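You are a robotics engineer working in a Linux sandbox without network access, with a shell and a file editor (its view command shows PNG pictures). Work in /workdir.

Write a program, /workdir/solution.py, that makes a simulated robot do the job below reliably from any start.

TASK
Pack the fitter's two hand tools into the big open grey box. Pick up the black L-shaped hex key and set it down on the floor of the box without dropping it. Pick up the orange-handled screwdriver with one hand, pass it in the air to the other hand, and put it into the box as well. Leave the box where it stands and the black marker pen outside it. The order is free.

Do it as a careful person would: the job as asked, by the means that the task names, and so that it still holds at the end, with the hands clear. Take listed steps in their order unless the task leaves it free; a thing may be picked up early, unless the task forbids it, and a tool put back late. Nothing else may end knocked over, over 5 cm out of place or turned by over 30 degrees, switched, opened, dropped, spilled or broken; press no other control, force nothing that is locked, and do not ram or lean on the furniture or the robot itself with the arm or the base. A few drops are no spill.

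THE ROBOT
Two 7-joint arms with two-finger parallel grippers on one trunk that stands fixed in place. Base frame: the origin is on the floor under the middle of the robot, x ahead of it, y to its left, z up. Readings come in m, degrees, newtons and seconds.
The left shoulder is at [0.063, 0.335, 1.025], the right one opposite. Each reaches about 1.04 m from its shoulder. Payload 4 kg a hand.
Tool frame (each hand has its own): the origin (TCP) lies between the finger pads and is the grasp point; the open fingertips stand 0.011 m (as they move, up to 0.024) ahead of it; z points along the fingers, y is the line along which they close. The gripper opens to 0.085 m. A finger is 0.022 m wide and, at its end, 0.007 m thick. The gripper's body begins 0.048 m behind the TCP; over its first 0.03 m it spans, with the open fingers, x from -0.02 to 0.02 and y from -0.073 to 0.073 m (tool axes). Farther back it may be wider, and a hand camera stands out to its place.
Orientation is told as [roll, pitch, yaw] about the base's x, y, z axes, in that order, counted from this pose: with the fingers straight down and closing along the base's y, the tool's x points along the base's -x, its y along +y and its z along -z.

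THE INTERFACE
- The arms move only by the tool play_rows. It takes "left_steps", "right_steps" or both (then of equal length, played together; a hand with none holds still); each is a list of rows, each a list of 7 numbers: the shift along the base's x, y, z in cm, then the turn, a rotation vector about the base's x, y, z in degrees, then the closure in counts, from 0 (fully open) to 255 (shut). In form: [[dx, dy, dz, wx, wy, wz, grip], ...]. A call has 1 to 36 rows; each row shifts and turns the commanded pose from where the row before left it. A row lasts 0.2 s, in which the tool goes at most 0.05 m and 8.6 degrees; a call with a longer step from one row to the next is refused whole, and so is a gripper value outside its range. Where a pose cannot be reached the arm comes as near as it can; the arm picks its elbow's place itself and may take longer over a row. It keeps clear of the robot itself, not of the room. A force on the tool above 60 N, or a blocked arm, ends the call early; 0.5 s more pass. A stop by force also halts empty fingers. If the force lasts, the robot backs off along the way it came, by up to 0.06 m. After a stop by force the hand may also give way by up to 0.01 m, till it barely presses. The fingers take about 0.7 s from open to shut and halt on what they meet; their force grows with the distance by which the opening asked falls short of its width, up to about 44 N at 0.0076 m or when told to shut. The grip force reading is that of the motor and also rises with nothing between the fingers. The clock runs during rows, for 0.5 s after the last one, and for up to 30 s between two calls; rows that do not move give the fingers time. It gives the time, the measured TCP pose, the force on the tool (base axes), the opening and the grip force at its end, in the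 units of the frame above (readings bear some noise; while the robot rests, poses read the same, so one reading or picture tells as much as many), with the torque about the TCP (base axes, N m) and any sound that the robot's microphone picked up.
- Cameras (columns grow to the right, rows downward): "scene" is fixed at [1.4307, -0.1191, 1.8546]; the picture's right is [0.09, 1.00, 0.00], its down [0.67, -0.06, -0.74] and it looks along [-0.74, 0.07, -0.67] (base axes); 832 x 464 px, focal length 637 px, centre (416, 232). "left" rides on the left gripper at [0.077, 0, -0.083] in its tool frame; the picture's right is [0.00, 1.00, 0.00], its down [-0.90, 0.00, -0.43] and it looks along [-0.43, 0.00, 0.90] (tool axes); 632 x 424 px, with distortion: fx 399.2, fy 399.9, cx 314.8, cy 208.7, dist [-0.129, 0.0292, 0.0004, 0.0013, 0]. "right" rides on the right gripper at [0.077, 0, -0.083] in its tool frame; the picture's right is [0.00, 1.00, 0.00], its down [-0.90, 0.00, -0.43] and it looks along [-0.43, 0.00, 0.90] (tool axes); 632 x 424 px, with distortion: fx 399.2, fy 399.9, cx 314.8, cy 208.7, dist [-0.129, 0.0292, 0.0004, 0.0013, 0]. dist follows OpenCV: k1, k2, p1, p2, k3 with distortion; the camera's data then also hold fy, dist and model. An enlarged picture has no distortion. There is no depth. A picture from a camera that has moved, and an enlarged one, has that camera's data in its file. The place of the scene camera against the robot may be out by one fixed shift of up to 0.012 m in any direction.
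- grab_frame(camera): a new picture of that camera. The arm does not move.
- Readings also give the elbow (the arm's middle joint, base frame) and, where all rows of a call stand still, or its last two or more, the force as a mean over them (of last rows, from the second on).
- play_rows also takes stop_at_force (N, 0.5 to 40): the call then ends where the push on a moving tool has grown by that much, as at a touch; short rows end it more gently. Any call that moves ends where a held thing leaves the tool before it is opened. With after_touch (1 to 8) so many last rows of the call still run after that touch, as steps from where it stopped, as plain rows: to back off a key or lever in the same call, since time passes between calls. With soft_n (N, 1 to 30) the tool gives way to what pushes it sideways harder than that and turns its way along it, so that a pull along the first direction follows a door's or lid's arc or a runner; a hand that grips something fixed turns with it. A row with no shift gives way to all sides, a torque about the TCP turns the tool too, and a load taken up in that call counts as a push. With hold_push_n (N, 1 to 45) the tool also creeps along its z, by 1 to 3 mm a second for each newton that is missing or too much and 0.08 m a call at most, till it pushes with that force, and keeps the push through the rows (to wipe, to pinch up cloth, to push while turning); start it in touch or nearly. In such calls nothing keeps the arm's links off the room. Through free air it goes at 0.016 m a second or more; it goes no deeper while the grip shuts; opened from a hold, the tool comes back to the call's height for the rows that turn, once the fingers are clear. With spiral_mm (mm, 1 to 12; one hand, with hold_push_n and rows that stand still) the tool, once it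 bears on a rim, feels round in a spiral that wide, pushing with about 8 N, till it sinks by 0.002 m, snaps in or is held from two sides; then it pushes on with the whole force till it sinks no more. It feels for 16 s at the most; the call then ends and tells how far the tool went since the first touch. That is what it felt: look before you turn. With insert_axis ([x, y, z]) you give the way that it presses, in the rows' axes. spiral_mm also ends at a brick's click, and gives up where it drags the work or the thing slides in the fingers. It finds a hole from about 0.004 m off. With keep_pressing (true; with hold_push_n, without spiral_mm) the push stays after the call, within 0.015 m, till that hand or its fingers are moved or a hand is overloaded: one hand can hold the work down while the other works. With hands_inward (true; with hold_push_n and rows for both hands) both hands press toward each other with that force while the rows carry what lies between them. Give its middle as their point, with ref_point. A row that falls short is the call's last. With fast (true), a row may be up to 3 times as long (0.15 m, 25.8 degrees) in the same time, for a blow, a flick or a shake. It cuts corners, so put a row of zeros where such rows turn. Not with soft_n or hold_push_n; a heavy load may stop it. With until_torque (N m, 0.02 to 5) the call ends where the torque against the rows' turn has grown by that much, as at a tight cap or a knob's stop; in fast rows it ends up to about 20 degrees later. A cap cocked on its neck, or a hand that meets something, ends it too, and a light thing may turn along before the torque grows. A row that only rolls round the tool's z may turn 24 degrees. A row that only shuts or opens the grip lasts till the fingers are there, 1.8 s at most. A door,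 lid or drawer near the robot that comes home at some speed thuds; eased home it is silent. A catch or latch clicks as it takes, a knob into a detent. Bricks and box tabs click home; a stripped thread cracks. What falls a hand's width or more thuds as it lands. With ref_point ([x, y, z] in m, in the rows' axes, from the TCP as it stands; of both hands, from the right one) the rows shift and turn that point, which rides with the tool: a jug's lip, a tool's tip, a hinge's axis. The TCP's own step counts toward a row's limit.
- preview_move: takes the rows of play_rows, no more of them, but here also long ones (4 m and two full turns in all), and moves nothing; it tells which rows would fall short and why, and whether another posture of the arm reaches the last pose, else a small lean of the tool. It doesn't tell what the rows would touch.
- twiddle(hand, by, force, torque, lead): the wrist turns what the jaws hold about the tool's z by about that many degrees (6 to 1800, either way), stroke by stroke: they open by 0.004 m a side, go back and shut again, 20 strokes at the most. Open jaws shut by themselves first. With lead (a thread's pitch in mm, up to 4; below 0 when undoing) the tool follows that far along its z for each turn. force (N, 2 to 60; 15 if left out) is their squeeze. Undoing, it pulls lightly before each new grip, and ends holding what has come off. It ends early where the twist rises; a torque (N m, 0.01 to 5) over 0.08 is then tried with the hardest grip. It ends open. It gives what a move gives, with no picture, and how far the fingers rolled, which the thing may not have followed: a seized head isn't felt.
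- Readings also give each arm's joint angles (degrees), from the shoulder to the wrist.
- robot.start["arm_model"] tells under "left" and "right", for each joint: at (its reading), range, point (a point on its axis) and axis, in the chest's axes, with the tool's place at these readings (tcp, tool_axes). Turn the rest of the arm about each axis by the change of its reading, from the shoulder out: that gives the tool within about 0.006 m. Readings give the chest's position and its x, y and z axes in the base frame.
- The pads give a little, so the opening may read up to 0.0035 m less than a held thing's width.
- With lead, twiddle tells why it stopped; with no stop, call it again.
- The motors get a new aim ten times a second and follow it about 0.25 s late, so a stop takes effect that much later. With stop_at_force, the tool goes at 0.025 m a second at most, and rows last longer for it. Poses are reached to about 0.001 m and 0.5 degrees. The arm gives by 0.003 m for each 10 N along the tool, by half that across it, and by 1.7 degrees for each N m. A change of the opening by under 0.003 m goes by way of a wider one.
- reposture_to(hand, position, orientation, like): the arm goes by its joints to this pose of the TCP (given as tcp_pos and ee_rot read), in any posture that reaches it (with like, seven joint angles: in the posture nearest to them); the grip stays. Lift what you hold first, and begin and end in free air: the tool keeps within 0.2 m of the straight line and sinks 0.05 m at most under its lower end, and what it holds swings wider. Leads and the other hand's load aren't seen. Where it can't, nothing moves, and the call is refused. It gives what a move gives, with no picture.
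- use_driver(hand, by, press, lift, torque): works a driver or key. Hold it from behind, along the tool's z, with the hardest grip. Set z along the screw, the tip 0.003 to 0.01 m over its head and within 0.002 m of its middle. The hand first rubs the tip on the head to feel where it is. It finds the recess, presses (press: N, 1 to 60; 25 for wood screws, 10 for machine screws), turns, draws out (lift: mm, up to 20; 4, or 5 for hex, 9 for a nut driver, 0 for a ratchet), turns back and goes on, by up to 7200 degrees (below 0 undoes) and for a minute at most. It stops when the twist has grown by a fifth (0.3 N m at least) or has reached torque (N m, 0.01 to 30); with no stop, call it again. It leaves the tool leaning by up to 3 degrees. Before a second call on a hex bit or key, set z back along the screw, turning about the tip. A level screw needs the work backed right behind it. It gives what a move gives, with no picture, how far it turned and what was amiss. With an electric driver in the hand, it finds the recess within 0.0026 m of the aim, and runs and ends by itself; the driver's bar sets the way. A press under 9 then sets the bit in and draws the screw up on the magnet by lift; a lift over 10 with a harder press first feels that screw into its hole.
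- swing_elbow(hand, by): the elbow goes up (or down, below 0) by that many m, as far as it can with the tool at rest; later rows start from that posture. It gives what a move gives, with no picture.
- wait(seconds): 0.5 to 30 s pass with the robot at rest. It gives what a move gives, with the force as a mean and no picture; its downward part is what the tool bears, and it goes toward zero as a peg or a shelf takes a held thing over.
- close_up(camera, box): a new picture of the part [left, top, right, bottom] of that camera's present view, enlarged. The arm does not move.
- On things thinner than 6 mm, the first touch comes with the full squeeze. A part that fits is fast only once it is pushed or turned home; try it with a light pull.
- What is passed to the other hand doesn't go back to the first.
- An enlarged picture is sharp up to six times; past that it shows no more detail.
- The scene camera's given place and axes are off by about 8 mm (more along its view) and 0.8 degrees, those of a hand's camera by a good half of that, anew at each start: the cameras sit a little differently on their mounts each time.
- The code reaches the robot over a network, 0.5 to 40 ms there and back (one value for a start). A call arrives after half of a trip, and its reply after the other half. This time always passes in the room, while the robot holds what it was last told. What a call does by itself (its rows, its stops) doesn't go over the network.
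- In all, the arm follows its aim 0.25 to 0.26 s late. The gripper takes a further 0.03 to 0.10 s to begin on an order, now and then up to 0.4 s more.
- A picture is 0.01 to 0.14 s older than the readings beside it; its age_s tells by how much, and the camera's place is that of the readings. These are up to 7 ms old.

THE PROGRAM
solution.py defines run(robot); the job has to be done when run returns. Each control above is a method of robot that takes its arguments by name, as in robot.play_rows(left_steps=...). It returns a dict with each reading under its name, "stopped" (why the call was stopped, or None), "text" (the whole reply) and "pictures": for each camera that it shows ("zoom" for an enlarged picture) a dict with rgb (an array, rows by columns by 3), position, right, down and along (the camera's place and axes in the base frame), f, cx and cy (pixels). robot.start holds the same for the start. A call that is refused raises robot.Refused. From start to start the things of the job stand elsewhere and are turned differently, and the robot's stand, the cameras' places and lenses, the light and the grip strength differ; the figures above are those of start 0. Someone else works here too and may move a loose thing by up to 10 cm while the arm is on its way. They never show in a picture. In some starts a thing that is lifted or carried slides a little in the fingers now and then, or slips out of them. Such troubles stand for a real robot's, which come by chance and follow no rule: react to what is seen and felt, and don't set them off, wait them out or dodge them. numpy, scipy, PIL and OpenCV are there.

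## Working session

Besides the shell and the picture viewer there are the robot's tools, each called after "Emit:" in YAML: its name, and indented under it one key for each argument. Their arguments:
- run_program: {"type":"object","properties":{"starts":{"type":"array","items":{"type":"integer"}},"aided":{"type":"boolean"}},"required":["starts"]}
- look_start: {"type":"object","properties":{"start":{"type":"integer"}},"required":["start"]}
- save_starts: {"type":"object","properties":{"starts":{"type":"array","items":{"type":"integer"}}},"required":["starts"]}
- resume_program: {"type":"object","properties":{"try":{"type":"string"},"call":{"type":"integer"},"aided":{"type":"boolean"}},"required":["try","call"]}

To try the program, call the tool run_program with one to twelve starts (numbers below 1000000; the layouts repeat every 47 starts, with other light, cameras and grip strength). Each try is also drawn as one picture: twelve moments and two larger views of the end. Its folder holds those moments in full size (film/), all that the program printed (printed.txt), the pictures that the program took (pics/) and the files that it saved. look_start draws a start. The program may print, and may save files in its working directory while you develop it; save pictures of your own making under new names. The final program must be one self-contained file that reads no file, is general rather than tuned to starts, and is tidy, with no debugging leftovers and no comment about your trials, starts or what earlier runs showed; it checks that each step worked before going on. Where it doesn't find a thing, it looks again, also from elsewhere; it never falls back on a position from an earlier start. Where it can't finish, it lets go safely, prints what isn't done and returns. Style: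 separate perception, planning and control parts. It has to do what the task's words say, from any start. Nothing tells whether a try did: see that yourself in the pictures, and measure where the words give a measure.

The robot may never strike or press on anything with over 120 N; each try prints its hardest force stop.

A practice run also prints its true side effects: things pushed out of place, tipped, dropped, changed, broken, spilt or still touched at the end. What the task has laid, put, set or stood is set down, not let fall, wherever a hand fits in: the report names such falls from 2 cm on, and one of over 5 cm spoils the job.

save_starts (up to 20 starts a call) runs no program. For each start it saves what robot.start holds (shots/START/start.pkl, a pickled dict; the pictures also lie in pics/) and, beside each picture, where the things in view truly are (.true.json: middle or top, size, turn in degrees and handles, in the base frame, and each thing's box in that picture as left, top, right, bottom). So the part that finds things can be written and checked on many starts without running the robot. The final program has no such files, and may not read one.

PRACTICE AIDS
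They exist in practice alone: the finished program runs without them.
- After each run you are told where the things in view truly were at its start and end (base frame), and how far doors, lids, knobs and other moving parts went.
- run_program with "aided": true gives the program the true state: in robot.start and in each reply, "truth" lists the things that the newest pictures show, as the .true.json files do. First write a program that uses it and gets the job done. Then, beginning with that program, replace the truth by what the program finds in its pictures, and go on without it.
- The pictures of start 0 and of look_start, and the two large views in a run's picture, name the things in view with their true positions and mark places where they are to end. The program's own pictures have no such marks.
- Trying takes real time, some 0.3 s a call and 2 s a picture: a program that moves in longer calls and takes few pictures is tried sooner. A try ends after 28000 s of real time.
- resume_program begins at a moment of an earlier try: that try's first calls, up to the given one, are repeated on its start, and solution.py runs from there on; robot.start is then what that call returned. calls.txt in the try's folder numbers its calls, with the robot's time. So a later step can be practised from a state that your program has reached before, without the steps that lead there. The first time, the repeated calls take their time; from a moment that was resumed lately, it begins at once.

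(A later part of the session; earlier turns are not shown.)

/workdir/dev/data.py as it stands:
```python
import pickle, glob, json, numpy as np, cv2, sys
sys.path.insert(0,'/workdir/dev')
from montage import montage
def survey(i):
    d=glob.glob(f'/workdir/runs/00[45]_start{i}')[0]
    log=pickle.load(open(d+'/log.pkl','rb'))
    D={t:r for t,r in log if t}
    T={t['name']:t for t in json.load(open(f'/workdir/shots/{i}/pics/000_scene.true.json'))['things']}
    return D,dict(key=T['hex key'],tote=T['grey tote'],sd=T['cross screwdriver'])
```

```bash
cd /workdir; cat src/50_task.py
```

```text
# =====================================================================================
# The job
# =====================================================================================

SURVEY_DISTANCE = 0.42
BENCH_SURVEY = ((0.52, 0.10), (0.48, -0.10), (0.48, -0.40), (0.72, -0.40), (0.72, -0.12), (0.58, -0.25))
BENCH_FRINGE = ((0.55, -0.62), (0.55, 0.42), (0.92, -0.15), (0.92, -0.45))
BOX_SURVEY = ((0.72, 0.18), (0.92, 0.18), (0.58, 0.15), (0.75, 0.38), (0.75, -0.05))
NARROW_GAP = 0.02    # for empty fingers in tight places
SURE = 0.2           # the support at which a sighting needs no further look
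MOST_SETBACKS = 12   # with one tool, before it is given up
MOST_STEPS = 70


@dataclass(eq=False)
class Tool:
    """One of the two tools, and what is known of it."""
    shape: Shape
    find: Callable
    lying: Pose = None      # where it was seen to lie, as long as that is believed
    guess: Pose = None      # where to look for it first
    holder: str = None
    grip: Grip = None
    receiver: str = None    # the hand that it was passed to
    set_down: bool = False  # whether it was last let go of on the floor of the box
    relayed: bool = False   # whether it was ever put on the bench for a new grip
    setbacks: int = 0       # in all
    failures: int = 0       # since a hand last took it
    doubted: list = field(default_factory=list)       # places where a close look didn't find it
    failed_grips: list = field(default_factory=list)  # that the second hand tried in vain

    @property
    def needs_passing(self):
        return self.shape is DRIVER and self.receiver is None

    def believe(self, sightings, least=0.0, doubting=True):
        """Takes the likeliest of the sightings for the tool's place. Returns whether there is one."""
        seen = best_of([likeliest(self.shape, sightings, self.guess, self.doubted if doubting else ())], least)
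        self.lying = seen and seen.pose
        self.guess = self.lying or self.guess
        return seen is not None

    def taken(self, hand, grip):
        self.holder, self.grip, self.lying, self.set_down, self.failures = hand, grip, None, False, 0

    def left(self, guess):
        self.holder, self.grip, self.lying, self.guess = None, None, None, guess


class Job:
    def __init__(self, robot):
        self.controls = Controls(robot)
        self.arms = {hand: Arm(robot.start, hand) for hand in HANDS}
        self.tools = [Tool(KEY, find_key), Tool(DRIVER, find_driver)]
        self.bench, self.box, self.box_in_scene = BenchMap(), None, None
        self.box_known = self.bench_known = self.inspection_due = False

    # ------------------------------------------------------------ what is where

    def held_by(self, hand):
        return next((tool for tool in self.tools if tool.holder == hand), None)

    def packed(self, tool):
        return tool.set_down and tool.lying is not None and ground_under(self.box, tool.lying.p) == BOX_FLOOR_Z

    def body(self, hand):
        tool = self.held_by(hand)
        return tool.grip.body if tool else hand_spheres(round(self.controls.gap(hand), 2))

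    def lying_spheres(self, but=None):
        return [placed(tool.lying, tool.shape.spheres) for tool in self.tools if tool.lying and tool is not but]

    def room(self, but=None):
        """The bench, the box and the tools that lie about."""
        return Room(self.bench, self.box, self.lying_spheres(but))

    def room_for(self, hand):
        """The same with the other arm, as it stands."""
        other = other_hand(hand)
        return self.room().including(placed(self.controls.pose(other), self.body(other)),
                                     self.arms[other].links(self.controls.posture(other)[None])[0])

    def check_hold(self, hand):
        """Raises a setback if the hand has lost the tool that it should hold."""
        tool = self.held_by(hand)
        if tool and self.controls.gap(hand) < 0.0015:
            self.controls.set_gap(hand, NARROW_GAP)
            tool.left(laid_flat(self.box, self.controls.pose(hand) @ tool.grip.pose, tool.shape))
            raise Setback(f"the {tool.shape.name} slipped out of the {hand} hand")

    # ------------------------------------------------------------ moving about

    def travel(self, hand, posture):
        """Goes through free air to a posture; where the arm strays from the plan, it plans anew."""
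        arm, controls, tool, room = self.arms[hand], self.controls, self.held_by(hand), self.room_for(hand)
        if not tool and room.clearance(arm, np.array([controls.posture(hand), posture]), self.body(hand)).min() < 0.025:
            controls.set_gap(hand, NARROW_GAP)
        load = tool.grip.pose.out(tool.shape.middle) if tool else None
        for _ in range(6):
            *legs, last = legs_of(plan_route(arm, room, controls.posture(hand), posture, self.body(hand), load))
            if all(self.follow(hand, leg, 0.6) for leg in legs) and self.follow(hand, last, 1.2):
                return
        raise Setback(f"the {hand} arm didn't get where it was sent")

    def follow(self, hand, leg, leeway):
        """Plays a leg of a route. Returns whether the hand got to its end, with no joint further off than that."""
        controls = self.controls
        poses, joints, _ = self.arms[hand].forward(leg)
        stopped = controls.play(hand, poses)
        self.check_hold(hand)
        if stopped:
            raise Setback(f"the {hand} arm was stopped on its way")
        if np.abs(controls.posture(hand) - leg[-1]).max() > 0.35:
            controls.raise_elbow(hand, joints[-1, 3, 2])
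        if 0.005 < controls.miss(hand, poses[-1]) < 0.03:
            controls.straight(hand, poses[-1])
        self.check_hold(hand)
        return controls.miss(hand, poses[-1]) < 0.01 and np.abs(controls.posture(hand) - leg[-1]).max() < leeway

    def rest(self, hand):
        arm, poses = self.arms[hand], resting_poses(self.arms[hand])
        if np.linalg.norm(self.controls.pose(hand).p - poses.p[0]) > 0.02:
            now, costs = self.controls.posture(hand), np.zeros(len(poses.p))
            self.travel(hand, plan_pose(arm, self.room_for(hand), now, poses, costs, self.body(hand)))

    def go_to_entry(self, way):
        self.arms[way.hand].tried.append(way.goal)
        self.rest(other_hand(way.hand))
        self.travel(way.hand, way.posture)

    def look_here(self, hand):
        """Takes a picture; an empty hand first opens out of its camera's way, if it has room."""
        posture, wide = self.controls.posture(hand)[None], hand_spheres(FULL_GAP)
        if not self.held_by(hand) and self.room_for(hand).clearance(self.arms[hand], posture, wide)[0] > 0.008:
            self.controls.set_gap(hand, FULL_GAP)
        return self.controls.look(hand)

    def look_at(self, target, distance=SURVEY_DISTANCE, spin=np.pi):
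        """Looks down at a point with the nearer hand."""
        hand = "left" if target[1] > -0.02 else "right"
        self.rest(other_hand(hand))
        body = self.body(hand) if self.held_by(hand) else hand_spheres(FULL_GAP)
        now = self.controls.posture(hand)
        self.travel(hand, plan_look(self.arms[hand], self.room_for(hand), now, target, distance, body, spin))
        return self.look_here(hand)

    def looks(self, places, z=BENCH_Z, spin=np.pi):
        """Yields a view of each place that a camera can be brought over."""
        for place in places:
            try:
                yield self.look_at(np.r_[place[:2], z], spin=spin)
            except Setback as setback:
                print(f"A look was left out: {setback}.")

    # ------------------------------------------------------------ looking for things

    def locate_box(self):
        """Finds the box roughly with the scene camera, then exactly from above."""
        rough = find_box(self.controls.look("scene"))
        places = [box.p for box in (self.box, rough and rough.pose) if box] + list(BOX_SURVEY)
        found = []
        while places and not best_of(found, 0.85):
            place = places.pop(0)
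            for view in self.looks([place], BOX_RIM_Z - 0.03):
                found.append(best_of([find_box(view, np.array(place))], 0.7))
                if found[-1] and sum(map(bool, found)) < 3:
                    places.insert(0, found[-1].pose.p)
        if not any(found):
            raise Setback("the box wasn't found", weight=MOST_SETBACKS)
        box = best_of(found).pose
        for tool in filter(self.packed, self.tools):
            if np.linalg.norm(box.p - self.box.p) > SAME_PLACE:
                tool.left(tool.lying.shifted(box.p - self.box.p))
        self.box, self.box_known = box, True
        self.box_in_scene = rough.pose if rough and np.linalg.norm(rough.pose.p - box.p) < 0.06 else None

    def box_is_in_place(self):
        """Asks the scene camera whether the box still stands where it was found."""
        if self.box_in_scene and box_has_moved(self.controls.look("scene"), self.box_in_scene):
            self.box_known = False
        return self.box_known

    def survey(self):
        """Looks over the bench from several places; finds the tools and what stands round them."""
        views = list(self.looks(BENCH_SURVEY))
        for tool in self.tools:
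            if not self.packed(tool):
                tool.believe([tool.find(view, self.box) for view in views], SURE)
        self.bench = BenchMap()
        self.bench.add(views, self.box, self.lying_spheres())
        self.bench_known = True

    def search(self, tool):
        """Looks for a tool where it should be, then in the box and all over the bench."""
        first = [tool.guess.out(tool.shape.middle)] if tool.guess else []
        rounds = ((first, np.pi, tool.guess), (first, np.pi / 2, tool.guess),
                  ([self.box.p, *BENCH_SURVEY], np.pi, None), (BENCH_FRINGE, np.pi, None))
        views, sightings = [], []
        for places, spin, expected in rounds:
            for view in self.looks(places, spin=spin):
                views.append(view)
                sightings.append(tool.find(view, self.box, expected))
                if tool.believe(sightings, SURE):
                    break
            if tool.lying:
                break
        if not tool.believe(sightings):
            raise Setback(f"the {tool.shape.name} wasn't found", weight=MOST_SETBACKS // 2)
        if ground_under(self.box, tool.lying.p) == BENCH_Z:
            self.bench.add(views, self.box, self.lying_spheres())

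    def inspect(self):
        """Looks into the box; a tool that isn't seen there has to be searched for."""
        self.inspection_due = False
        if not self.box_is_in_place():
            self.locate_box()
        for view in self.looks([self.box.p]):
            for tool in filter(self.packed, self.tools):
                tool.believe([tool.find(view, self.box, tool.guess)], SURE)

    # ------------------------------------------------------------ picking up

    def best_pick(self, tool):
        """The best way to take the tool, judged also by what has to follow it; or None."""
        room, relay_cost = self.room(but=tool), 30 if tool.relayed else 8
        stretch = {hand: np.linalg.norm((self.box.p - arm.shoulder)[:2]) for hand, arm in self.arms.items()}
        near, far = sorted(HANDS, key=stretch.get)

        def then(arm, grip, most):
            if tool.needs_passing:
                return 0 if arm.hand == far else np.interp(stretch[far], (0.7, 0.95), (0, relay_cost))
            if tool.receiver == other_hand(arm.hand):
                return 2 * relay_cost
            plan = plan_packing(arm, room, grip, min(most, relay_cost))
            return plan.cost if plan else relay_cost

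        return plan_pick([self.arms[near], self.arms[far]], room, tool.shape, tool.lying, then)

    def look_for(self, tool, hand):
        """Looks for a tool, near where it should be, from where the hand stands. Returns whether it is seen."""
        return tool.believe([tool.find(self.look_here(hand), self.box, tool.guess)], SURE / 2, doubting=False)

    def back_off(self, tool, way, why):
        """Gives up an approach, and looks what has become of the tool."""
        self.controls.straight(way.hand, way.entry)
        self.look_for(tool, way.hand)
        raise Setback(why)

    def come_down_on(self, tool, way, gap):
        """Looks at the tool from an approach's entry, then feels down to its goal, corrected by that look.

        Returns the corrected approach.
        """
        controls, hand, shape, planned_for = self.controls, way.hand, tool.shape, tool.lying
        self.go_to_entry(way)
        if not self.look_for(tool, hand):
            tool.doubted.append(planned_for)
            raise Setback(f"the {shape.name} isn't where it was")
        way = way.moved(tool.lying @ planned_for.inverse())
        if shape.apart(tool.lying, planned_for) > SAME_PLACE:
            raise Setback(f"the {shape.name} lies elsewhere than it seemed to")
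        if self.room(but=tool).gaps(placed(way.goal, hand_spheres(gap))).min() < LEAST_ROOM - 0.001:
            raise Setback(f"the {shape.name} lies closer to other things than it seemed to")

        controls.set_gap(hand, gap)
        controls.straight(hand, way.entry)
        if controls.come_to(hand, way.short_of_goal(0.008)):
            controls.feel_down(hand, way.goal, 0.004)
        if controls.pose(hand).p[2] - way.goal.p[2] > 0.003:
            self.back_off(tool, way, f"the {hand} hand met something on its way to the {shape.name}")
        return way

    def fetch(self, tool):
        """Picks the tool up or, where the fingers can't get round it, first slides it into the open."""
        plan = self.best_pick(tool)
        if plan:
            return self.pick(tool, *plan)
        plan = plan_slide(self.arms.values(), self.room(but=tool), tool.shape, tool.lying)
        if plan:
            return self.slide(tool, *plan)
        tool.doubted.append(tool.lying)
        tool.lying = None
        raise Setback(f"no way for the fingers to get at the {tool.shape.name}")

    def slide(self, tool, way, gap, shift):
        """Draws the tool along the ground: pinched if the fingers come open, else pressed under them."""
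        controls, hand = self.controls, way.hand
        way = self.come_down_on(tool, way, gap)
        if gap:
            controls.set_gap(hand, 0)
            controls.straight(hand, controls.pose(hand).shifted(0.002 * UP))
        else:
            controls.bear_down(hand, 6)
        controls.straight(hand, controls.pose(hand).shifted(shift), 0.005, stop_at_force=12)
        controls.set_gap(hand, gap)
        done = (controls.pose(hand).p - way.goal.p) * (1, 1, 0)
        controls.straight(hand, way.entry.shifted(done), 0.012)
        tool.left(tool.lying.shifted(done))

    def pick(self, tool, way, spot):
        controls, hand, shape = self.controls, way.hand, tool.shape
        way = self.come_down_on(tool, way, spot.opening)
        if shape is KEY:
            controls.bear_down(hand, 1.5)  # the thin key escapes from under fingertips that don't touch the ground
        if not still_there(controls.look(hand), shape, tool.lying) and tool.failures < 3:
            self.back_off(tool, way, f"the {shape.name} isn't between the fingers")
        if not controls.shut_on(hand, spot.width):
            controls.set_gap(hand, spot.opening)
            tool.doubted.append(tool.lying)
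            self.back_off(tool, way, f"the {hand} hand missed the {shape.name}")
        tool.taken(hand, grip_from(shape, spot, way.goal, tool.lying))
        if tool.receiver != hand:
            tool.receiver = None

        lift = plan_lift(self.arms[hand], self.room(), controls.pose(hand), tool.grip)
        start = controls.pose(hand).shifted(0.008 * UP)
        for goal, step in ((start, 0.005), (start.shifted(lift), 0.012)):
            controls.straight(hand, goal, step)
            self.check_hold(hand)

    # ------------------------------------------------------------ passing on

    def pass_on(self, tool, grip, giving, taking):
        controls, planned_for = self.controls, tool.grip.pose
        giver, taker = giving.hand, taking.hand
        self.arms[giver].tried.append(giving.goal)
        self.rest(taker)
        self.travel(giver, self.arms[giver].solve(giving.goal[None])[0][0])
        controls.set_gap(taker, FULL_GAP)
        self.travel(taker, taking.posture)

        views, hand = [controls.look(giver), controls.look(taker)], controls.pose(giver)
        self.check_hold(giver)
        seen = find_held_driver(views, hand, hand @ planned_for)
        if seen is None:
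            raise Setback(f"the screwdriver isn't seen in the {giver} hand")
        tool.grip = Grip(DRIVER, tool.grip.spot, hand.inverse() @ seen.pose)
        if DRIVER.apart(tool.grip.pose, planned_for) > 0.03 or room_between(tool.grip, grip) < LEAST_ROOM:
            raise Setback(f"the screwdriver has slid in the {giver} hand")
        taking = taking.moved(seen.pose @ (giving.goal @ planned_for).inverse())

        controls.set_gap(taker, grip.spot.opening)
        controls.straight(taker, taking.entry)
        if not (controls.come_to(taker, taking.goal) and controls.shut_on(taker, grip.spot.width)):
            controls.set_gap(taker, grip.spot.opening)
            controls.straight(taker, taking.entry)
            tool.failed_grips.append(grip)
            self.check_hold(giver)
            raise Setback(f"the {taker} hand didn't get hold of the screwdriver")
        controls.set_gap(giver, controls.gap(giver) + LETTING_GO)
        tool.taken(taker, grip)
        tool.receiver = taker
        controls.straight(giver, giving.entry, 0.012)
        self.check_hold(taker)

    # ------------------------------------------------------------ putting down

    def carry_on(self, tool):
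        """Passes a held tool on or packs it; where that can't be done, it goes onto the bench for a new grip."""
        if tool.failures < 4 and tool.needs_passing:
            giver, taker = self.arms[tool.holder], self.arms[other_hand(tool.holder)]
            plan = plan_pass(giver, taker, self.room(), self.controls.posture(giver.hand), tool.grip, tool.failed_grips)
            if plan:
                return self.pass_on(tool, *plan)
        elif tool.failures < 4:
            way = plan_packing(self.arms[tool.holder], self.room(), tool.grip)
            if way:
                return self.pack(tool, way)
        tool.setbacks += 2
        tool.relayed = True
        self.set_aside(tool)

    def pack(self, tool, way):
        self.go_to_entry(way)
        if not self.box_is_in_place():
            raise Setback("the box has been moved")
        self.put_down(tool, way)
        tool.set_down = self.inspection_due = True

    def set_aside(self, tool):
        other = self.arms[other_hand(tool.holder)]
        way = plan_relay(self.arms[tool.holder], other, self.room(), tool.grip)
        if way is None:
            raise Setback(f"no place to set the {tool.shape.name} down")
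        self.go_to_entry(way)
        self.put_down(tool, way)

    def put_down(self, tool, way):
        """Lowers the tool from the entry till it is felt to rest, lets go, draws back and looks at it."""
        controls, hand = self.controls, way.hand

        def height():
            return controls.pose(hand).p[2] - way.goal.p[2]

        touched = controls.straight(hand, way.short_of_goal(0.01), stop_at_force=5)
        if height() > 0.02:
            self.check_hold(hand)
        elif not touched:
            touched = controls.feel_down(hand, way.goal, depth_to_spare(self.room(), way.goal, tool.grip))
        if 0.006 < height() < 0.06:
            controls.straight(hand, way.goal, 0.002, stop_at_force=8)  # a tool that hangs askew is levelled
        if height() > (0.02 if touched else 0):  # a tool that pivots in the fingers lands without being felt
            controls.straight(hand, way.entry)
            self.check_hold(hand)
            self.box_known = False
            raise Setback(f"the {tool.shape.name} didn't come down where the ground should be")

        pose = controls.pose(hand)
        if abs(pose.R[2, 1]) > 0.1:
            controls.straight(hand, pose.shifted(0.007 * abs(pose.R[2, 1]) * UP), 0.002)
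        controls.set_gap(hand, controls.gap(hand) + 0.014)
        tool.left(laid_flat(self.box, pose @ tool.grip.pose, tool.shape))
        controls.straight(hand, controls.pose(hand).shifted(-0.012 * pose.R[:, 2]), 0.005)
        controls.straight(hand, way.entry, 0.015)
        self.look_for(tool, hand)

    # ------------------------------------------------------------ the whole job

    def next_tool(self):
        """The tool to work on: one in a hand, else the one that has given the least trouble."""
        due = [tool for tool in self.tools if tool.holder or not self.packed(tool) and tool.setbacks < MOST_SETBACKS]
        return min(due, key=lambda tool: (tool.holder is None, not tool.set_down, tool.failures // 4), default=None)

    def advance(self, tool):
        """Does the next step."""
        if tool is None:
            self.inspect()
        elif not self.box_known and tool.setbacks < MOST_SETBACKS:
            self.locate_box()
        elif tool.holder:
            self.carry_on(tool)
        elif not self.bench_known:
            self.survey()
        elif tool.lying is None:
            self.search(tool)
        else:
            self.fetch(tool)

    def work(self):
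        for _ in range(MOST_STEPS):
            tool = self.next_tool()
            if tool is None and not self.inspection_due:
                return
            setback = attempt(partial(self.advance, tool))
            if setback and tool:
                tool.setbacks += setback.weight
                tool.failures += 1
                if tool.holder is None and tool.failures % 3 == 0:
                    self.box_known = self.bench_known = False

    def finish(self):
        """Sets down what is still held, takes the hands out of the way and tells how things stand."""
        for tool in self.tools * 2:
            if tool.holder:
                attempt(partial(self.set_aside, tool))
        for hand in HANDS * 2:
            attempt(partial(self.rest, hand))
        for tool in self.tools:
            name = tool.shape.name
            print(f"The {name} is packed." if self.packed(tool) else f"Not done: the {name} isn't packed.")


def attempt(step):
    """Runs a step. Prints and returns the setback that ended it, if one did."""
    try:
        step()
        return None
    except Setback as raised:
        setback = raised
    except (ValueError, IndexError, cv2.error) as error:
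        setback = Setback(f"a picture or a plan couldn't be worked out ({error})", weight=2)
    print(f"Setback: {setback}.")
    return setback


def run(robot):
    job = Job(robot)
    job.work()
    job.finish()
```

```bash
cd /workdir; cat src/30_plan.py src/40_control.py
```

```text
# =====================================================================================
# Planning
# =====================================================================================

WRIST_TO_TCP = 0.3095
WRIST_REACH = 0.7325
LEAST_ROOM = 0.003       # no plan passes closer to anything than this
STAND_OFF = 0.10         # a hand comes straight at a tool from this far away
LETTING_GO = 0.02        # by how much the giving hand opens


class Setback(Exception):
    """A step didn't work. The job goes on from the state that the step left."""

    def __init__(self, what, weight=1):
        super().__init__(what)
        self.weight = weight


class Arm:
    """The kinematics of one arm, for stacks of postures. Plans keep the elbow up."""

    def __init__(self, start, hand):
        model = start["arm_model"][hand]
        chest = Pose(np.array(start["chest position"]), np.transpose(start["chest axes"]))
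        self.hand, self.at, self.limits = hand, np.radians(model["at"]), np.radians(model["range"])
        self.points, self.axes = chest.out(np.array(model["point"])), unit(model["axis"]) @ chest.R.T
        self.tool = chest @ Pose(np.array(model["tcp"]), np.transpose(model["tool_axes"]))
        self.shoulder = np.r_[self.points[0, :2], self.points[1, 2]]
        self.tried = []  # goals that the hand was sent to; a second try had better differ from them

    def forward(self, q):
        """The tool's poses, and the points and axes of the joints."""
        link, points, axes = Pose.turned(UP, np.zeros(len(q))), [], []
        for point, axis, angle in zip(self.points, self.axes, (q - self.at).T):
            points.append(link.R @ point + link.p)
            axes.append(link.R @ axis)
            R = link.R @ turn(np.outer(angle, axis))
            link = Pose(points[-1] - R @ point, R)
        return link @ self.tool, np.stack(points, axis=1), np.stack(axes, axis=1)

    def links(self, q):
        """Spheres along the upper arm and the forearm."""
        points = self.forward(q)[1]
        centres = np.concatenate([np.linspace(points[:, a], points[:, a + 2], 12, axis=1) for a in (1, 3)], axis=1)
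        return np.pad(centres, ((0, 0), (0, 0), (0, 1)), constant_values=0.05)

    def to_wrist(self, poses):
        return poses.p - WRIST_TO_TCP * poses.R[..., 2] - self.shoulder

    def reaches(self, poses, but_for=0.0):
        return np.linalg.norm(self.to_wrist(poses), axis=-1) < WRIST_REACH + but_for

    def sameness(self, poses):
        """A cost for each pose, for being like the goals that were tried before."""
        ways = (poses.way_to(goal) for goal in self.tried)
        return sum(np.exp(-np.linalg.norm(shift, axis=1) / 0.03 - np.linalg.norm(rotvec, axis=1) / 0.6)
                   for shift, rotvec in ways)

    def pull_into_reach(self, poses):
        """The level shifts toward the shoulder that bring the poses just within reach."""
        wrist = self.to_wrist(poses)
        level = np.sqrt(np.maximum((WRIST_REACH - 1e-4) ** 2 - wrist[:, 2:] ** 2, 0))
        wrist[:, 2] = 0
        return np.minimum(level - np.linalg.norm(wrist, axis=1, keepdims=True), 0) * unit(wrist)

    def rough_posture(self, poses):
        """The postures that would reach the poses if the links had no sideways offsets."""
        wrist = self.to_wrist(poses)
        upper, fore = np.linalg.norm(np.diff(self.points[1::2], axis=0), axis=1)
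        span = np.clip(np.linalg.norm(wrist, axis=1), 0.2, upper + fore - 0.002)
        bend = np.arccos((span ** 2 - upper ** 2 - fore ** 2) / (2 * upper * fore))
        q = np.zeros((len(wrist), 7))
        ahead = np.cross(self.axes[1], UP)
        q[:, 0] = self.at[0] + self.axes[0, 2] * (np.arctan2(wrist[:, 1], wrist[:, 0]) - np.arctan2(ahead[1], ahead[0]))
        q[:, 1] = np.arccos(unit(wrist)[:, 2]) - np.arctan2(fore * np.sin(bend), upper + fore * np.cos(bend))
        q[:, 3] = bend
        straight, _, axes = self.forward(q)
        fingers, forearm = poses.R[..., 2], straight.R[..., 2]
        q[:, 4] = angle_about(axes[:, 4], axes[:, 5], np.cross(forearm, fingers))
        q[:, 5] = np.arccos(np.clip(np.sum(forearm * fingers, axis=1), -1, 1))
        return q

    def solve(self, poses):
        """The postures for the poses and a cost for nearness to the limits, infinite past them."""
        q, moving = self.rough_posture(poses), [0, 1, 3, 4, 5]
        for _ in range(5):
            tool, points, axes = self.forward(q)
            miss = np.c_[poses.p - tool.p, poses.R[..., 2] - tool.R[..., 2]]
            slopes = np.concatenate([np.cross(axes, tool.p[:, None] - points),
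                                     np.cross(axes, tool.R[:, None, :, 2])], axis=2)[:, moving]
            normal = slopes @ np.swapaxes(slopes, 1, 2) + 1e-5 * np.eye(5)
            q[:, moving] += np.clip(np.linalg.solve(normal, slopes @ miss[..., None])[..., 0], -0.3, 0.3)
        q[:, 6] = angle_about(axes[:, 6], tool.R[..., 0], poses.R[..., 0])
        margin = np.degrees(np.minimum(q - self.limits[:, 0], self.limits[:, 1] - q)) - (4, 4, 4, 6, 4, 4, 6)
        strain = np.sum(np.clip(1 - margin / (20, 20, 20, 30, 20, 20, 20), 0, 1) ** 2, axis=1)
        wrist_flip = 2 * np.maximum(np.abs(q[:, 4]) - 1, 0) ** 2 + 4 * np.maximum(0.5 - q[:, 5], 0) ** 2
        within = (margin.min(axis=1) > 0) & (np.abs(miss).max(axis=1) < 0.001)
        return q, np.where(within, strain + wrist_flip, np.inf)


def angle_about(axis, start, end):
    """The angle from start, which is square to the axis, round that axis to end."""
    return np.arctan2(np.sum(np.cross(start, end) * axis, axis=-1), np.sum(start * end, axis=-1))


class Room:
    """All that an arm has to keep clear of, but for the ground."""

    def __init__(self, bench, box, obstacles=()):
        self.bench, self.box, self.obstacles = bench, box, list(obstacles)
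        self.groups = []
        for spheres in self.obstacles:
            sizes = np.round(spheres[:, 3], 2)
            self.groups += [(cKDTree(spheres[sizes == size, :3]), spheres[sizes == size, 3]) for size in set(sizes)]

    def including(self, *obstacles):
        return Room(self.bench, self.box, self.obstacles + list(obstacles))

    def gaps(self, spheres, far=0.05):
        """The gap between each sphere and the nearest thing; gaps wider than `far` aren't exact."""
        points, radii = spheres[..., :3], spheres[..., 3]
        above = points[..., 2] - BOX_RIM_Z
        if self.box is None:
            gaps = np.maximum(above, WORK_LOW[0] - points[..., 0]) - radii
        else:
            inner = BOX_RIM_IN + np.minimum(above, 0)[..., None] / BOX_HEIGHT * (BOX_RIM_IN - BOX_FLOOR)
            outer = BOX_RIM_OUT - np.interp(above, (-0.08, -0.06), (BOX_LIP, 0))[..., None]
            wall = np.maximum(box_distance(self.box, points, outer), -box_distance(self.box, points, inner))
            gaps = np.where(above > 0, np.hypot(np.maximum(wall, 0), above), wall)
            gaps = np.minimum(gaps, self.bench.distance(points)) - radii
        for tree, sizes in self.groups:
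            span = (far + sizes.max() + radii)[..., None]
            near = np.all((points > tree.mins - span) & (points < tree.maxes + span), axis=-1)
            distance, nearest = tree.query(points[near])
            gaps[near] = np.minimum(gaps[near], distance - sizes[nearest] - radii[near])
        return gaps

    def clearance(self, arm, q, body):
        """The least gap in each posture, for the arm's links and the body that rides on its tool."""
        return self.gaps(np.concatenate([placed(arm.forward(q)[0], body), arm.links(q)], axis=1)).min(axis=1)

    def risk(self, points):
        """From 0 to 1, how badly placed a thing would be that fell from there."""
        aside = self.bench.distance(points * (1, 1, 0) + BENCH_Z * UP)
        risk = np.clip(1 - np.minimum(aside / 0.04, (points[..., 0] - self.bench.front) / 0.09), 0, 1)
        return risk * (box_distance(self.box, points, BOX_FLOOR) > 0)


def crowding(clearance, wanted):
    """The cost of passing closer to things than wanted."""
    return np.where(clearance < LEAST_ROOM, np.inf, wanted / np.clip(clearance, LEAST_ROOM, wanted) - 1)


def cheapest(bounds, true_cost, patience=400):
    """The index with the lowest true cost, and that cost, given a lower bound for each."""
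    best, lowest = None, np.inf
    for index in np.argsort(bounds)[:patience]:
        if not bounds[index] < lowest - 0.05:
            break
        cost = true_cost(index)
        if cost < lowest:
            best, lowest = index, cost
    return best, lowest


@dataclass
class Approach:
    """A straight way of a hand from an entry to a goal."""
    hand: str
    posture: np.ndarray  # at the entry
    entry: Pose
    goal: Pose
    cost: float

    def moved(self, by):
        return Approach(self.hand, self.posture, by @ self.entry, by @ self.goal, self.cost)

    def short_of_goal(self, distance):
        return self.goal.shifted(distance * unit(self.entry.p - self.goal.p))


class Approaches:
    """Many straight ways for one hand, each with a lower bound of its cost; infinite if that is over `most`."""

    def __init__(self, arm, room, goals, backs, costs, body, wanted, most=np.inf):
        self.arm, self.room, self.body, self.wanted = arm, room, body, wanted
        self.goals, self.backs, self.entries = goals, backs, goals.shifted(backs)
        self.costs = np.where(arm.reaches(goals) & arm.reaches(self.entries), costs + arm.sameness(goals), np.inf)
        self.bounds, self.postures = np.zeros(len(costs)), np.zeros((2, len(costs), 7))
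        for sample in (body[body[:, 3] > 0.03][::2], body[::19]):
            live = self.costs + self.bounds < most
            gaps = room.gaps(placed(goals[live], sample), wanted).min(axis=1)
            self.bounds[live] = np.maximum(self.bounds[live], crowding(gaps, wanted))
        for postures, poses in zip(self.postures, (self.entries, goals)):
            live = self.costs + self.bounds < most
            if live.any():
                postures[live], strain = arm.solve(poses[live])
                self.costs[live] += strain / 2
        self.bounds = np.where(self.costs + self.bounds < most, self.costs + self.bounds, np.inf)

    def cost(self, i):
        shares = np.linspace(0, 1, 2 + int(np.linalg.norm(self.backs[i]) / 0.02))
        body = placed(self.goals[i].shifted(np.outer(shares, self.backs[i])), self.body)
        links = self.arm.links(self.postures[:, i])
        clearance = min(self.room.gaps(body, self.wanted).min(), self.room.gaps(links, self.wanted).min() - 0.01)
        return self.costs[i] + crowding(clearance, self.wanted)

    def take(self, i, cost):
        return Approach(self.arm.hand, self.postures[0, i], self.entries[i], self.goals[i], cost)


# ---------------------------------------------------------------- moving through free air

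def eased(points, lengths):
    """Points, one a row, along a line of stretches that take so many rows; ends and bends are rounded."""
    marks = np.r_[0, np.cumsum(lengths + 1e-6)]
    times = np.linspace(0, marks[-1], int(marks[-1]) + 2)
    even = np.transpose([np.interp(times, marks, values) for values in np.transpose(points)])
    return ndimage.uniform_filter1d(np.pad(even, ((1, 1), (0, 0)), "edge"), 3, axis=0, mode="nearest")


def joint_path(arm, postures):
    """The postures, one a row, along straight lines in joint space."""
    fine = np.concatenate([np.linspace(a, b, 12) for a, b in zip(postures, postures[1:])])
    poses = arm.forward(fine)[0]
    shift, rotvec = poses[:-1].way_to(poses[1:])
    return eased(fine, np.maximum(np.linalg.norm(shift, axis=1) / 0.035, np.linalg.norm(rotvec, axis=1) / 0.125))


def tightness(arm, room, path, body, ends=(0, -1)):
    """A cost for how much closer a path passes to things than it has to, given the room at its ends."""
    poses = arm.forward(path)[0]
    above = (placed(poses, body) @ (0, 0, 1, -1)).min(axis=1) - BENCH_Z
    clearance = np.minimum(room.clearance(arm, path, body), above)
    gone = np.cumsum(np.linalg.norm(np.diff(poses.p, axis=0, prepend=poses.p[:1]), axis=1))
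    wanted = np.min([clearance[end] + 0.1 * np.abs(gone - gone[end]) for end in ends], axis=0)
    lack = np.max(np.minimum(wanted, 0.035) - clearance)
    return 40 * lack if lack < 0.004 or clearance.min() > 0.012 else np.inf


def ways_up(arm, room, posture, body):
    """For each of some heights, the posture up there that is reached best from the given one."""
    end, vias = arm.forward(posture[None])[0][0], []
    inward = np.arctan2(*(arm.shoulder - end.p)[1::-1])
    aside, side = combinations((0.04, 0.1), np.radians(np.arange(0, 360, 45)))
    aside, side = np.r_[0, aside], np.r_[0, side]
    for height in (0.95, 1.03, 1.09, 1.18, 1.28):
        if height > end.p[2]:
            q, strain = arm.solve(end.shifted((height - end.p[2]) * UP + aside[:, None] * heading(inward + side)))
            costs, paths = 2 * aside + 0.3 * strain, np.linspace(posture, q, 12, axis=1)
            best, _ = cheapest(costs, lambda i: costs[i] + tightness(arm, room, paths[i], body, (0,)))
            vias += [] if best is None else [q[best]]
    return vias


def plan_route(arm, room, start, goal, body, load=None):
    """The postures, one a row, on a clear way between two of them. `load` is a held thing's middle."""
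    detours = [[[]] + [[via] for via in ways_up(arm, room, end, body)] for end in (start, goal)]
    paths, efforts = [joint_path(arm, [start, *up, *down, goal]) for up, down in product(*detours)], []
    for path in paths:
        poses = arm.forward(path)[0]
        risk = 0 if load is None else room.risk(poses.out(load[None])[1:, 0])
        efforts.append(np.sum(np.linalg.norm(np.diff(poses.p, axis=0), axis=1) * (1 + 2 * risk) + 0.005))
    best, _ = cheapest(efforts, lambda i: efforts[i] + tightness(arm, room, paths[i], body))
    if best is None:
        raise Setback(f"no clear way for the {arm.hand} arm")
    return paths[best]


def legs_of(path):
    """A path cut into legs in each of which the arm's links roll only a little.

    The robot would rather swing its elbow than roll its forearm; between legs that can be put right.
    """
    rolled = np.cumsum(np.max(np.abs(np.diff(path, axis=0, prepend=path[:1]))[:, [2, 4]] * (0.6, 1), axis=1))
    count = 1 + int(rolled[-1] / 0.7)
    cuts = np.searchsorted(rolled, rolled[-1] * np.arange(1, count) / count)
    return [leg for leg in np.split(path, cuts) if len(leg)]


def plan_pose(arm, room, now, poses, costs, body):
    """The posture for the best of these poses in free air."""
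    q, strain = arm.solve(poses)
    costs = costs + strain + 0.1 * np.abs(q - now).max(axis=1)
    best, _ = cheapest(costs, lambda i: costs[i] + crowding(room.clearance(arm, q[i:i + 1], body)[0] - 0.015, 0.03))
    if best is None:
        raise Setback(f"no free place for the {arm.hand} hand")
    return q[best]


def plan_look(arm, room, now, target, distance, body, spin=np.pi):
    """A posture whose camera looks at the target, as nearly from above as the arm can."""
    tilt, side, twist, nearer = combinations(np.radians(range(0, 50, 7)), np.radians((0, -50, 50)),
                                             np.radians(range(-180, 180, 45)), (1, 0.85))
    outward = np.arctan2(*(target - arm.shoulder)[1::-1])
    along = unit(np.tan(tilt)[:, None] * heading(outward + side) - UP)
    down = unit(np.cross(along, heading(spin + twist + np.pi / 2)))
    camera = Pose(target - (distance * nearer)[:, None] * along, np.stack([np.cross(down, along), down, along], -1))
    costs = 3 * tilt + 0.1 * np.abs(side) + 0.7 * np.abs(twist) + 5 * (1 - nearer)
    return plan_pose(arm, room, now, camera @ Pose(CAMERA_IN_TOOL, CAMERA_AXES_IN_TOOL).inverse(), costs, body)


def resting_poses(arm):
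    """Upright poses well above the bench on the arm's own side."""
    yaw = np.radians(np.arange(-180, 180, 30))
    return Pose.flat(0.42 + 0 * yaw, np.copysign(0.5, arm.shoulder[1]), 1.12, yaw) @ Pose(np.zeros(3), TOOL_DOWN)
# =====================================================================================
# Control
# =====================================================================================

CLOSURES = (255, 245, 235, 225, 215, 200, 180, 150, 120, 90, 60, 30, 0)
GAPS = (0.0, 0.0023, 0.0063, 0.0105, 0.0134, 0.0182, 0.0255, 0.0352, 0.0451, 0.0555, 0.0652, 0.0754, 0.085)
ROWS_PER_CALL = 36


class Controls:
    """The robot's moves and cameras, with its newest readings."""

    def __init__(self, robot):
        self.robot, self.now = robot, dict(robot.start)
        self.closure = dict.fromkeys(HANDS, 0)
        self.mounts = {}
        self.open_views = {hand: [self.view_in(robot.start, hand)] for hand in HANDS}

    def call(self, name, **arguments):
        try:
            reply = getattr(self.robot, name)(**arguments)
        except self.robot.Refused as refusal:
            raise Setback(f"the robot refused a call: {refusal}") from refusal
        self.now.update(reply)
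        return reply

    def pose(self, hand):
        R = Rotation.from_euler("xyz", self.now[f"{hand}_ee_rot"], degrees=True).as_matrix() @ TOOL_DOWN
        return Pose(np.array(self.now[f"{hand}_tcp_pos"]), R)

    def posture(self, hand):
        return np.radians(self.now[f"{hand}_joint angles"])

    def gap(self, hand):
        return self.now[f"{hand}_finger_gap"]

    # ------------------------------------------------------------ cameras

    def view_in(self, reply, camera):
        if camera == "scene":
            return View(reply["pictures"][camera], camera)
        mount = self.mounts.get(camera, np.zeros(6))
        return View(reply["pictures"][camera], camera, mount, self.pose(camera), self.gap(camera))

    def look(self, camera):
        view = self.view_in(self.call("grab_frame", camera=camera), camera)
        if camera in HANDS:
            other = other_hand(camera)
            view.hide(self.pose(other), hand_blocks(self.gap(other)))
            if self.closure[camera] == 0 and (len(self.open_views[camera]) < 6 or camera not in self.mounts):
                self.open_views[camera].append(view)
                self.calibrate(camera)
        return view

    def calibrate(self, hand):
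        """Corrects the hand's camera, and its first views, by where its fingers appear in them."""
        mount = calibrate_mount(self.open_views[hand])
        if mount is not None:
            self.mounts[hand] = mount
            for view in self.open_views[hand]:
                view.pose = view.given.nudged(mount)

    # ------------------------------------------------------------ moves

    def play(self, hand, poses, **options):
        """Takes the tool through the poses, one a row. Returns why it was stopped, or None."""
        start = self.pose(hand)
        shift, rotvec = Pose(np.r_[[start.p], poses.p[:-1]], np.r_[[start.R], poses.R[:-1]]).way_to(poses)
        rows = np.c_[100 * shift, np.degrees(rotvec), np.full(len(shift), self.closure[hand])]
        for first in range(0, len(rows), ROWS_PER_CALL):
            steps = {f"{hand}_steps": rows[first:first + ROWS_PER_CALL].tolist()}
            if self.call("play_rows", **steps, **options)["stopped"]:
                return self.now["stopped"]
        return None

    def straight(self, hand, goal, step=0.02, **options):
        """Moves on a straight line, by at most `step` a row."""
        start = self.pose(hand)
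        shift, rotvec = start.way_to(goal)
        rows = max(np.linalg.norm(shift) / step, np.linalg.norm(rotvec) / 0.08)
        shares = eased(np.array([[0.0], [1.0]]), np.array([rows]))[1:]
        return self.play(hand, Pose(start.p + shares * shift, turn(shares * rotvec) @ start.R), **options)

    def miss(self, hand, goal):
        """How far the tool is from a pose; a turn counts as it moves a point 0.1 m away."""
        shift, rotvec = self.pose(hand).way_to(goal)
        return np.linalg.norm(shift) + 0.1 * np.linalg.norm(rotvec)

    def raise_elbow(self, hand, height):
        rise = float(height - self.now[f"{hand}_elbow"][2])
        if rise > 0.01:
            self.call("swing_elbow", hand=hand, by=rise)

    def set_gap(self, hand, gap):
        """Opens or shuts the fingers to that gap; at zero they squeeze as hard as they can."""
        closure = int(round(np.interp(gap, GAPS, CLOSURES)))
        if closure != self.closure[hand]:
            self.closure[hand] = closure
            self.call("play_rows", **{f"{hand}_steps": [[0, 0, 0, 0, 0, 0, closure]]})

    def shut_on(self, hand, width):
        """Shuts the fingers. Returns whether they hold something about that wide."""
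        self.set_gap(hand, 0)
        return 0.4 * width < self.gap(hand) < width + 0.008

    def come_to(self, hand, goal):
        """Moves slowly on a straight line and stops at any touch. Returns whether it got there."""
        return not self.straight(hand, goal, stop_at_force=5) and self.miss(hand, goal) < 0.006

    def feel_down(self, hand, goal, beyond):
        """Creeps to the goal and at most so far below it. Returns whether it touched something."""
        return self.straight(hand, goal.shifted(-beyond * UP), 0.0012, stop_at_force=3) is not None

    def bear_down(self, hand, force):
        """From a touch, goes on a millimetre at a time till the tool pushes down that hard."""
        rows = [[0, 0, sink, 0, 0, 0, self.closure[hand]] for sink in (-0.1, 0, 0, 0, 0)]
        for _ in range(5):
            self.call("play_rows", **{f"{hand}_steps": rows})
            if self.now[f"{hand}_wrist_force"][2] > force:
                break
```

```bash
cd /workdir; cat dev/lib.py dev/debug.py dev/t_slide.py dev/ed.py dev/sum.py; ls runs | tail -30
```

```text
import glob
exec(open('/workdir/dev/data.py').read())
for f in sorted(glob.glob('/workdir/src/*.py')): exec(compile(open(f).read(),f,'exec'))
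np.set_printoptions(precision=3,suppress=True,linewidth=170)
def rpose(r,h): return Pose(np.array(r[h+'_tcp_pos']),Rotation.from_euler('xyz',r[h+'_ee_rot'],degrees=True).as_matrix()@TOOL_DOWN)
def mkview(r,cam,mount=np.zeros(6)):
    if cam=='scene': return View(r['pictures'][cam],cam)
    return View(r['pictures'][cam],cam,mount,rpose(r,cam),r[cam+'_finger_gap'])
import os
def cal_views(i):
    D,T=survey(i); f=f'/workdir/dev/mount{i}.pkl'
    ks={'right':('start','a','b','c','d'),'left':('start','tote')}
    if not os.path.exists(f): pickle.dump({h:calibrate_mount([mkview(D[k],h) for k in ks[h]]) for h in ks},open(f,'wb'))
    M=pickle.load(open(f,'rb'))
    V={h[0]+k:mkview(D[k],h,M[h]) for h in ks for k in ks[h]}
    V['scene0']=mkview(D['start'],'scene'); V['scene']=mkview(D['scene'],'scene')
    P={k:Pose.flat(*T[k]['centre'][:2],0.8,np.radians(T[k]['yaw'])) for k in T}
    return V,P
def truth_poses(P):
    k=P['key'].nudged([0.0447,-0.0155,0.0025,0,0,0]); key=Pose(k.p,k.R*(-1,1,-1))
    return dict(key=key,sd=P['sd'].shifted([0,0,0.0121]),tote=P['tote'])
def perr(s,t,sym=2*np.pi,at=(0,0,0)):
    if s is None: return 'none'
    d=(s.pose.out(at)-t.out(at))*1000; a=(s.pose.yaw-t.yaw+sym/2)%sym-sym/2
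    if np.linalg.norm(d)>30 or abs(a)>.2: return 'WRONG(%.2f)'%s.score
    return '%.1f,%.1f,%.1f(%.2f)'%(d[0],d[1],np.degrees(a),s.score)
def load_run(d):
    if not d.startswith('/'): d=sorted(glob.glob(f'/workdir/runs/{d}'))[-1]
    start,L=pickle.load(open(d+'/log.pkl','rb')); return start,L
def run_views(start,L):
    "all views of a run: (call number, camera, view, stack, truth)"
    out=[(0,h,mkview(start,h),[],start.get('truth')) for h in HANDS]
    for n,(name,k,r,st) in enumerate(L,1):
        if name=='grab_frame': out.append((n,k['camera'],mkview(r,k['camera']),st,r.get('truth')))
    for h in HANDS:
        vs=[o[2] for o in out if o[1]==h and o[2].gap>.08][:6]
        m=calibrate_mount(vs)
        for o in out:
            if o[1]==h and m is not None: o[2].set_mount(m)
    return out
def tposes(truth):
    n={'hex key':'key','cross screwdriver':'sd','grey tote':'tote'}
    return {n[t['name']]:Pose.flat(*t['centre'][:2],0.8,np.radians(t['yaw'])) for t in truth if t['name'] in n}


# ======================= development only =======================
import pickle as _pk, time as _tm, traceback as _tb, builtins as _bi
_LOG=[]; _F=open('dbg.txt','w'); _TRUTH={}; _STACK=[]
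np.set_printoptions(precision=4,suppress=True,linewidth=200)
def _d(*a): _bi.print('  '*len(_STACK),*a,file=_F,flush=True)
def print(*a): _bi.print(*a); _d('PRINT',*a)
def _note(r):
    for t in r.get('truth') or []: _TRUTH[t['name']]=t
def _truth(name):
    t=_TRUTH.get(name)
    return t and f"{np.array(t['centre'])} yaw {t.get('yaw')} tilt {t.get('tilt')}"
_call=Controls.call
def _c(self,name,**k):
    w=_tm.time()
    try: r=_call(self,name,**k)
    except Setback as e: _d('REFUSED',name,e); raise
    _note(r); _LOG.append((name,k,{**self.now,'pictures':r.get('pictures') or {},'truth':r.get('truth')},list(_STACK)))
    h=k.get('hand') or next((x for x in HANDS if x+'_steps' in k),None)
    if h:
        n=self.now
        _d(f"#{len(_LOG)} t{n['t']} {name[:4]} {h[0]} n{len(k.get(h+'_steps',[]))} f{k.get('stop_at_force','')} p{np.array(n[h+'_tcp_pos'])} gap {n[h+'_finger_gap']} F{n[h+'_wrist_force']} q{np.round(n[h+'_joint angles']).astype(int)}",(r.get('stopped') or '').replace('the force on the tool changed by as much as was asked','TOUCH')[:150 if 'as was asked' not in (r.get('stopped') or '') else 38],*[l[:200] for l in r['text'].split('\n') if not l.startswith(('t:','left_','right_','chest','left joints allow','right joints allow','stopped'))][:3])
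    else: _d(f"#{len(_LOG)} {name} {k}")
    return r
Controls.call=_c
def _brief(x):
    if isinstance(x,Sighting): return f"S({x.pose.p} yaw {np.degrees(x.pose.yaw):.1f} z{x.pose.R[2,2]:.0f} sc {x.score:.2f})"
    if isinstance(x,Approach): return f"A({x.hand} c{x.cost:.2f} {x.goal.p} lean {np.degrees(np.arccos(min(1,-x.goal.R[2,2]))):.0f} q{np.degrees(x.posture).round().astype(int)})"
    if isinstance(x,(Spot,)): return str(x.point)
    if isinstance(x,Grip): return f"G({x.spot.point} {x.pose.p} ax {x.pose.R[:,0].round(2)})"
    if isinstance(x,Tool): return x.shape.name
    if isinstance(x,(tuple,list)): return ' '.join(map(_brief,x))
    if isinstance(x,(str,np.ndarray)): return str(x)
    return '' if x is not None else '-'
def _wrap(f,name,post=None):
    def g(*a,**k):
        if name!='find_box': _d('>',name,_brief([x for x in a if isinstance(x,(str,Tool))]))
        _STACK.append(name); w=_tm.time()
        try: r=f(*a,**k)
        finally: _STACK.pop()
        if r is not None and _brief(r): _d('<',name,_brief(r),f'{_tm.time()-w:.1f}s',post(r) if post else '')
        return r
    return g
def _err(name,conv):
    def post(s):
        t=_TRUTH.get(name)
        if not t: return ''
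        return f"err mm {((conv(s.pose)-t['centre'])*1000).round(1)} true yaw {t.get('yaw')} tilt {t.get('tilt')}"
    return post
for _n in ('locate_box','survey','search','pick','slide','best_pick','pass_on','put_down','set_aside','inspect','finish','pack'):
    if hasattr(Job,_n): setattr(Job,_n,_wrap(getattr(Job,_n),_n))
_ERR={KEY:_err('hex key',lambda p:p.out(np.array([.0447,.0155,0]))),DRIVER:_err('cross screwdriver',lambda p:p.p)}
_lk=likeliest
def likeliest(shape,sightings,*a):
    r=_lk(shape,sightings,*a); _d('SEEN',shape.name,[round(float(max([x.score for x in s],default=0)),2) for s in sightings],_brief(r),_ERR[shape](r) if r else '')
    return r
find_box=_wrap(find_box,'find_box',_err('grey tote',lambda p:p.p+.09*UP))
plan_pass=_wrap(plan_pass,'plan_pass')
_bm=box_has_moved
def box_has_moved(v,w):
    f=fit_box(v,w); r=_bm(v,w); _d('BOXCHECK %.2f %.1f'%(f.score,1000*np.linalg.norm(f.pose.p-w.p)),r); return r
_cm=calibrate_mount
def calibrate_mount(v):
    r=_cm(v); _d('cal',v[0].camera,len(v),r); return r
_fd=find_held_driver
def find_held_driver(v,h,p):
    r=_fd(v,h,p)
    _d('HELD',_brief(r),r and 'apart %.1f'%(1000*DRIVER.apart(p,r.pose)),r and 'tilt %.1f'%np.degrees(np.arcsin(r.pose.R[2,0])),r and _ERR[DRIVER](r))
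    return r
_st=still_there
def still_there(view,shape,pose):
    fit = fit_key(view, pose, 0.5) if shape is KEY else fit_lying_driver(view, pose)
    _d('STILL',_brief(fit),'apart %.1f'%(1000*shape.apart(fit.pose,pose)),_ERR[shape](fit)); return _st(view,shape,pose)
_pd=Job.put_down
def _put(self,tool,way):
    _d('way',_brief(way)); return _pd(self,tool,way)
Job.put_down=_put
_run=run
def run(robot):
    _note(robot.start); _LOG.append(('start',{},robot.start,[])); _LOG.pop()
    try: _run(robot)
    except Exception: print(_tb.format_exc()[-900:])
    finally: _pk.dump((robot.start,_LOG),open('log.pkl','wb'))
_att=attempt
def attempt(step):
    def s():
        try: step()
        except (ValueError, IndexError, cv2.error): _d('Traceback',_tb.format_exc()[-1500:]); raise
    return _att(s)
import resource as _rs
_adv=Job.advance
def _advance(self,tool):
    try: return _adv(self,tool)
    finally: _d('RSS %d MB cpu %.0f s'%(_rs.getrusage(_rs.RUSAGE_SELF).ru_maxrss/1024,_tm.process_time()))
Job.advance=_advance
exec(open('/workdir/dev/lib.py').read())
import sys
for d in [d for a in sys.argv[1:] for d in sorted(glob.glob('/workdir/runs/'+a))]:
    try: start,L=load_run(d)
    except Exception: continue
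    out=[]; rel={}; last=None; totes=set(); fmax=0
    for n,(name,k,r,st) in enumerate(L):
        for t in r.get('truth') or []:
            if t['name']=='grey tote': totes.add((*t['centre'][:2],t['yaw']))
        for h in HANDS: fmax=max(fmax,np.linalg.norm(r[h+'_wrist_force']))
        if name!='grab_frame' or k['camera']=='scene': continue
        h=k['camera']; T=tposes(r['truth'] or [])
        if st and st[-1]=='pick' and rpose(r,h).p[2]<.86:
            for nm in ('key','sd'):
                if nm in T and np.linalg.norm(T[nm].p[:2]-rpose(r,h).p[:2])<.07: rel[nm]=(rpose(r,h).inverse()@T[nm]); last=nm
        if st and st[-1]=='put_down':
            m=n
            while not (L[m][2][h+'_finger_gap']>L[m-1][2][h+'_finger_gap']+.008 and rpose(L[m][2],h).p[2]<.87): m-=1
            if last in T:
                now=rpose(L[m][2],h).inverse()@T[last]
                out.append(f"{last} x {1000*now.p[0]:.0f} y {1000*now.p[1]:.0f}"+(f" (pick {1000*rel[last].p[0]:.0f},{1000*rel[last].p[1]:.0f}) g{L[m-3][2][h+'_finger_gap']}" if last=='key' else ''))
    print(d.split('/')[-1],'; '.join(out),'| F %.0f'%fmax,totes if len(totes)>1 else '')
def sub(f,a,b):
    f='/workdir/src/'+f; s=open(f).read(); assert s.count(a)==1,(f,a,s.count(a)); open(f,'w').write(s.replace(a,b))
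def between(f,a,b,new):
    f='/workdir/src/'+f; s=open(f).read(); assert s.count(a)==1,(a,s.count(a)); i=s.index(a); j=s.index(b,i) if b else len(s); open(f,'w').write(s[:i]+new+s[j:])
H,SH,TO,VI,FI,MA,P,G,C,T='00_head.py 10_shapes.py 12_tools.py 20_view.py 22_find.py 24_map.py 30_plan.py 32_grasp.py 40_control.py 50_task.py'.split()
"one compact line per event of interest in runs"
import sys,glob,re,pickle,numpy as np
for d in [d for a in sys.argv[1:] for d in sorted(glob.glob('/workdir/runs/'+a))]:
    t=open(d+'/dbg.txt').read().split('\n'); o=[]
    for i,l in enumerate(t):
        l=l.strip()
        if l.startswith('PRINT') and 'is packed' not in l: o.append('!'+l[6:90].replace('Setback: the ',''))
        elif l.startswith('STILL'): m=re.search(r'sc ([\d.]+)\) apart ([\d.]+)',l); o.append('still %s/%s'%m.groups())
        elif l.startswith('HELD'): m=re.search(r'sc ([\d.]+)\) apart ([\d.]+) tilt (\S+)',l); o.append('held '+('/'.join(m.groups()) if m else 'none'))
        elif l.startswith('BOXCHECK'): o.append('box'+l[8:].replace(' False',''))
        elif l.startswith('way'): m=re.search(r'A\((\w)\w+ c([\d.]+).*lean (\d+)',l); o.append('put %s c%s l%s'%m.groups())
        elif l.startswith('> pick') or l.startswith('> slide') or l.startswith('> set_aside') or l.startswith('> search'): o.append(l[2:].replace('hex key','K').replace('screwdriver','S'))
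        elif l.startswith('< best_pick'): o.append('['+' '.join('%s%s/l%s/%s'%m for m in re.findall(r'A\((\w)\w+ c([\d.]+).*?lean (\d+).*?\) \((.*?)\)',l)).replace(', 0','').replace(' ','|')+']')
        elif l.startswith('REFUSED') or 'heard' in l or 'Traceback' in l: o.append('!!'+l[-100:])
        elif l.startswith('#') and 'stopped' in l and 'TOUCH' not in l: o.append('!!'+l[:5]+l[l.index('stopped'):][:120])
        elif l.startswith('cal') and l.endswith('None'): o.append('nocal')
    print(d.split('/')[-1]+':','; '.join(o))
031_start147
031_start150
031_start152
031_start153
031_start154
032_start149
032_start152
032_start155
032_start156
032_start158
032_start159
032_start160
032_start168
033_start157
033_start161
033_start162
033_start163
033_start164
033_start165
033_start166
033_start167
034_start29
034_start30
034_start31
034_start32
034_start33
034_start34
035_start126
035_start32
035_start79
```

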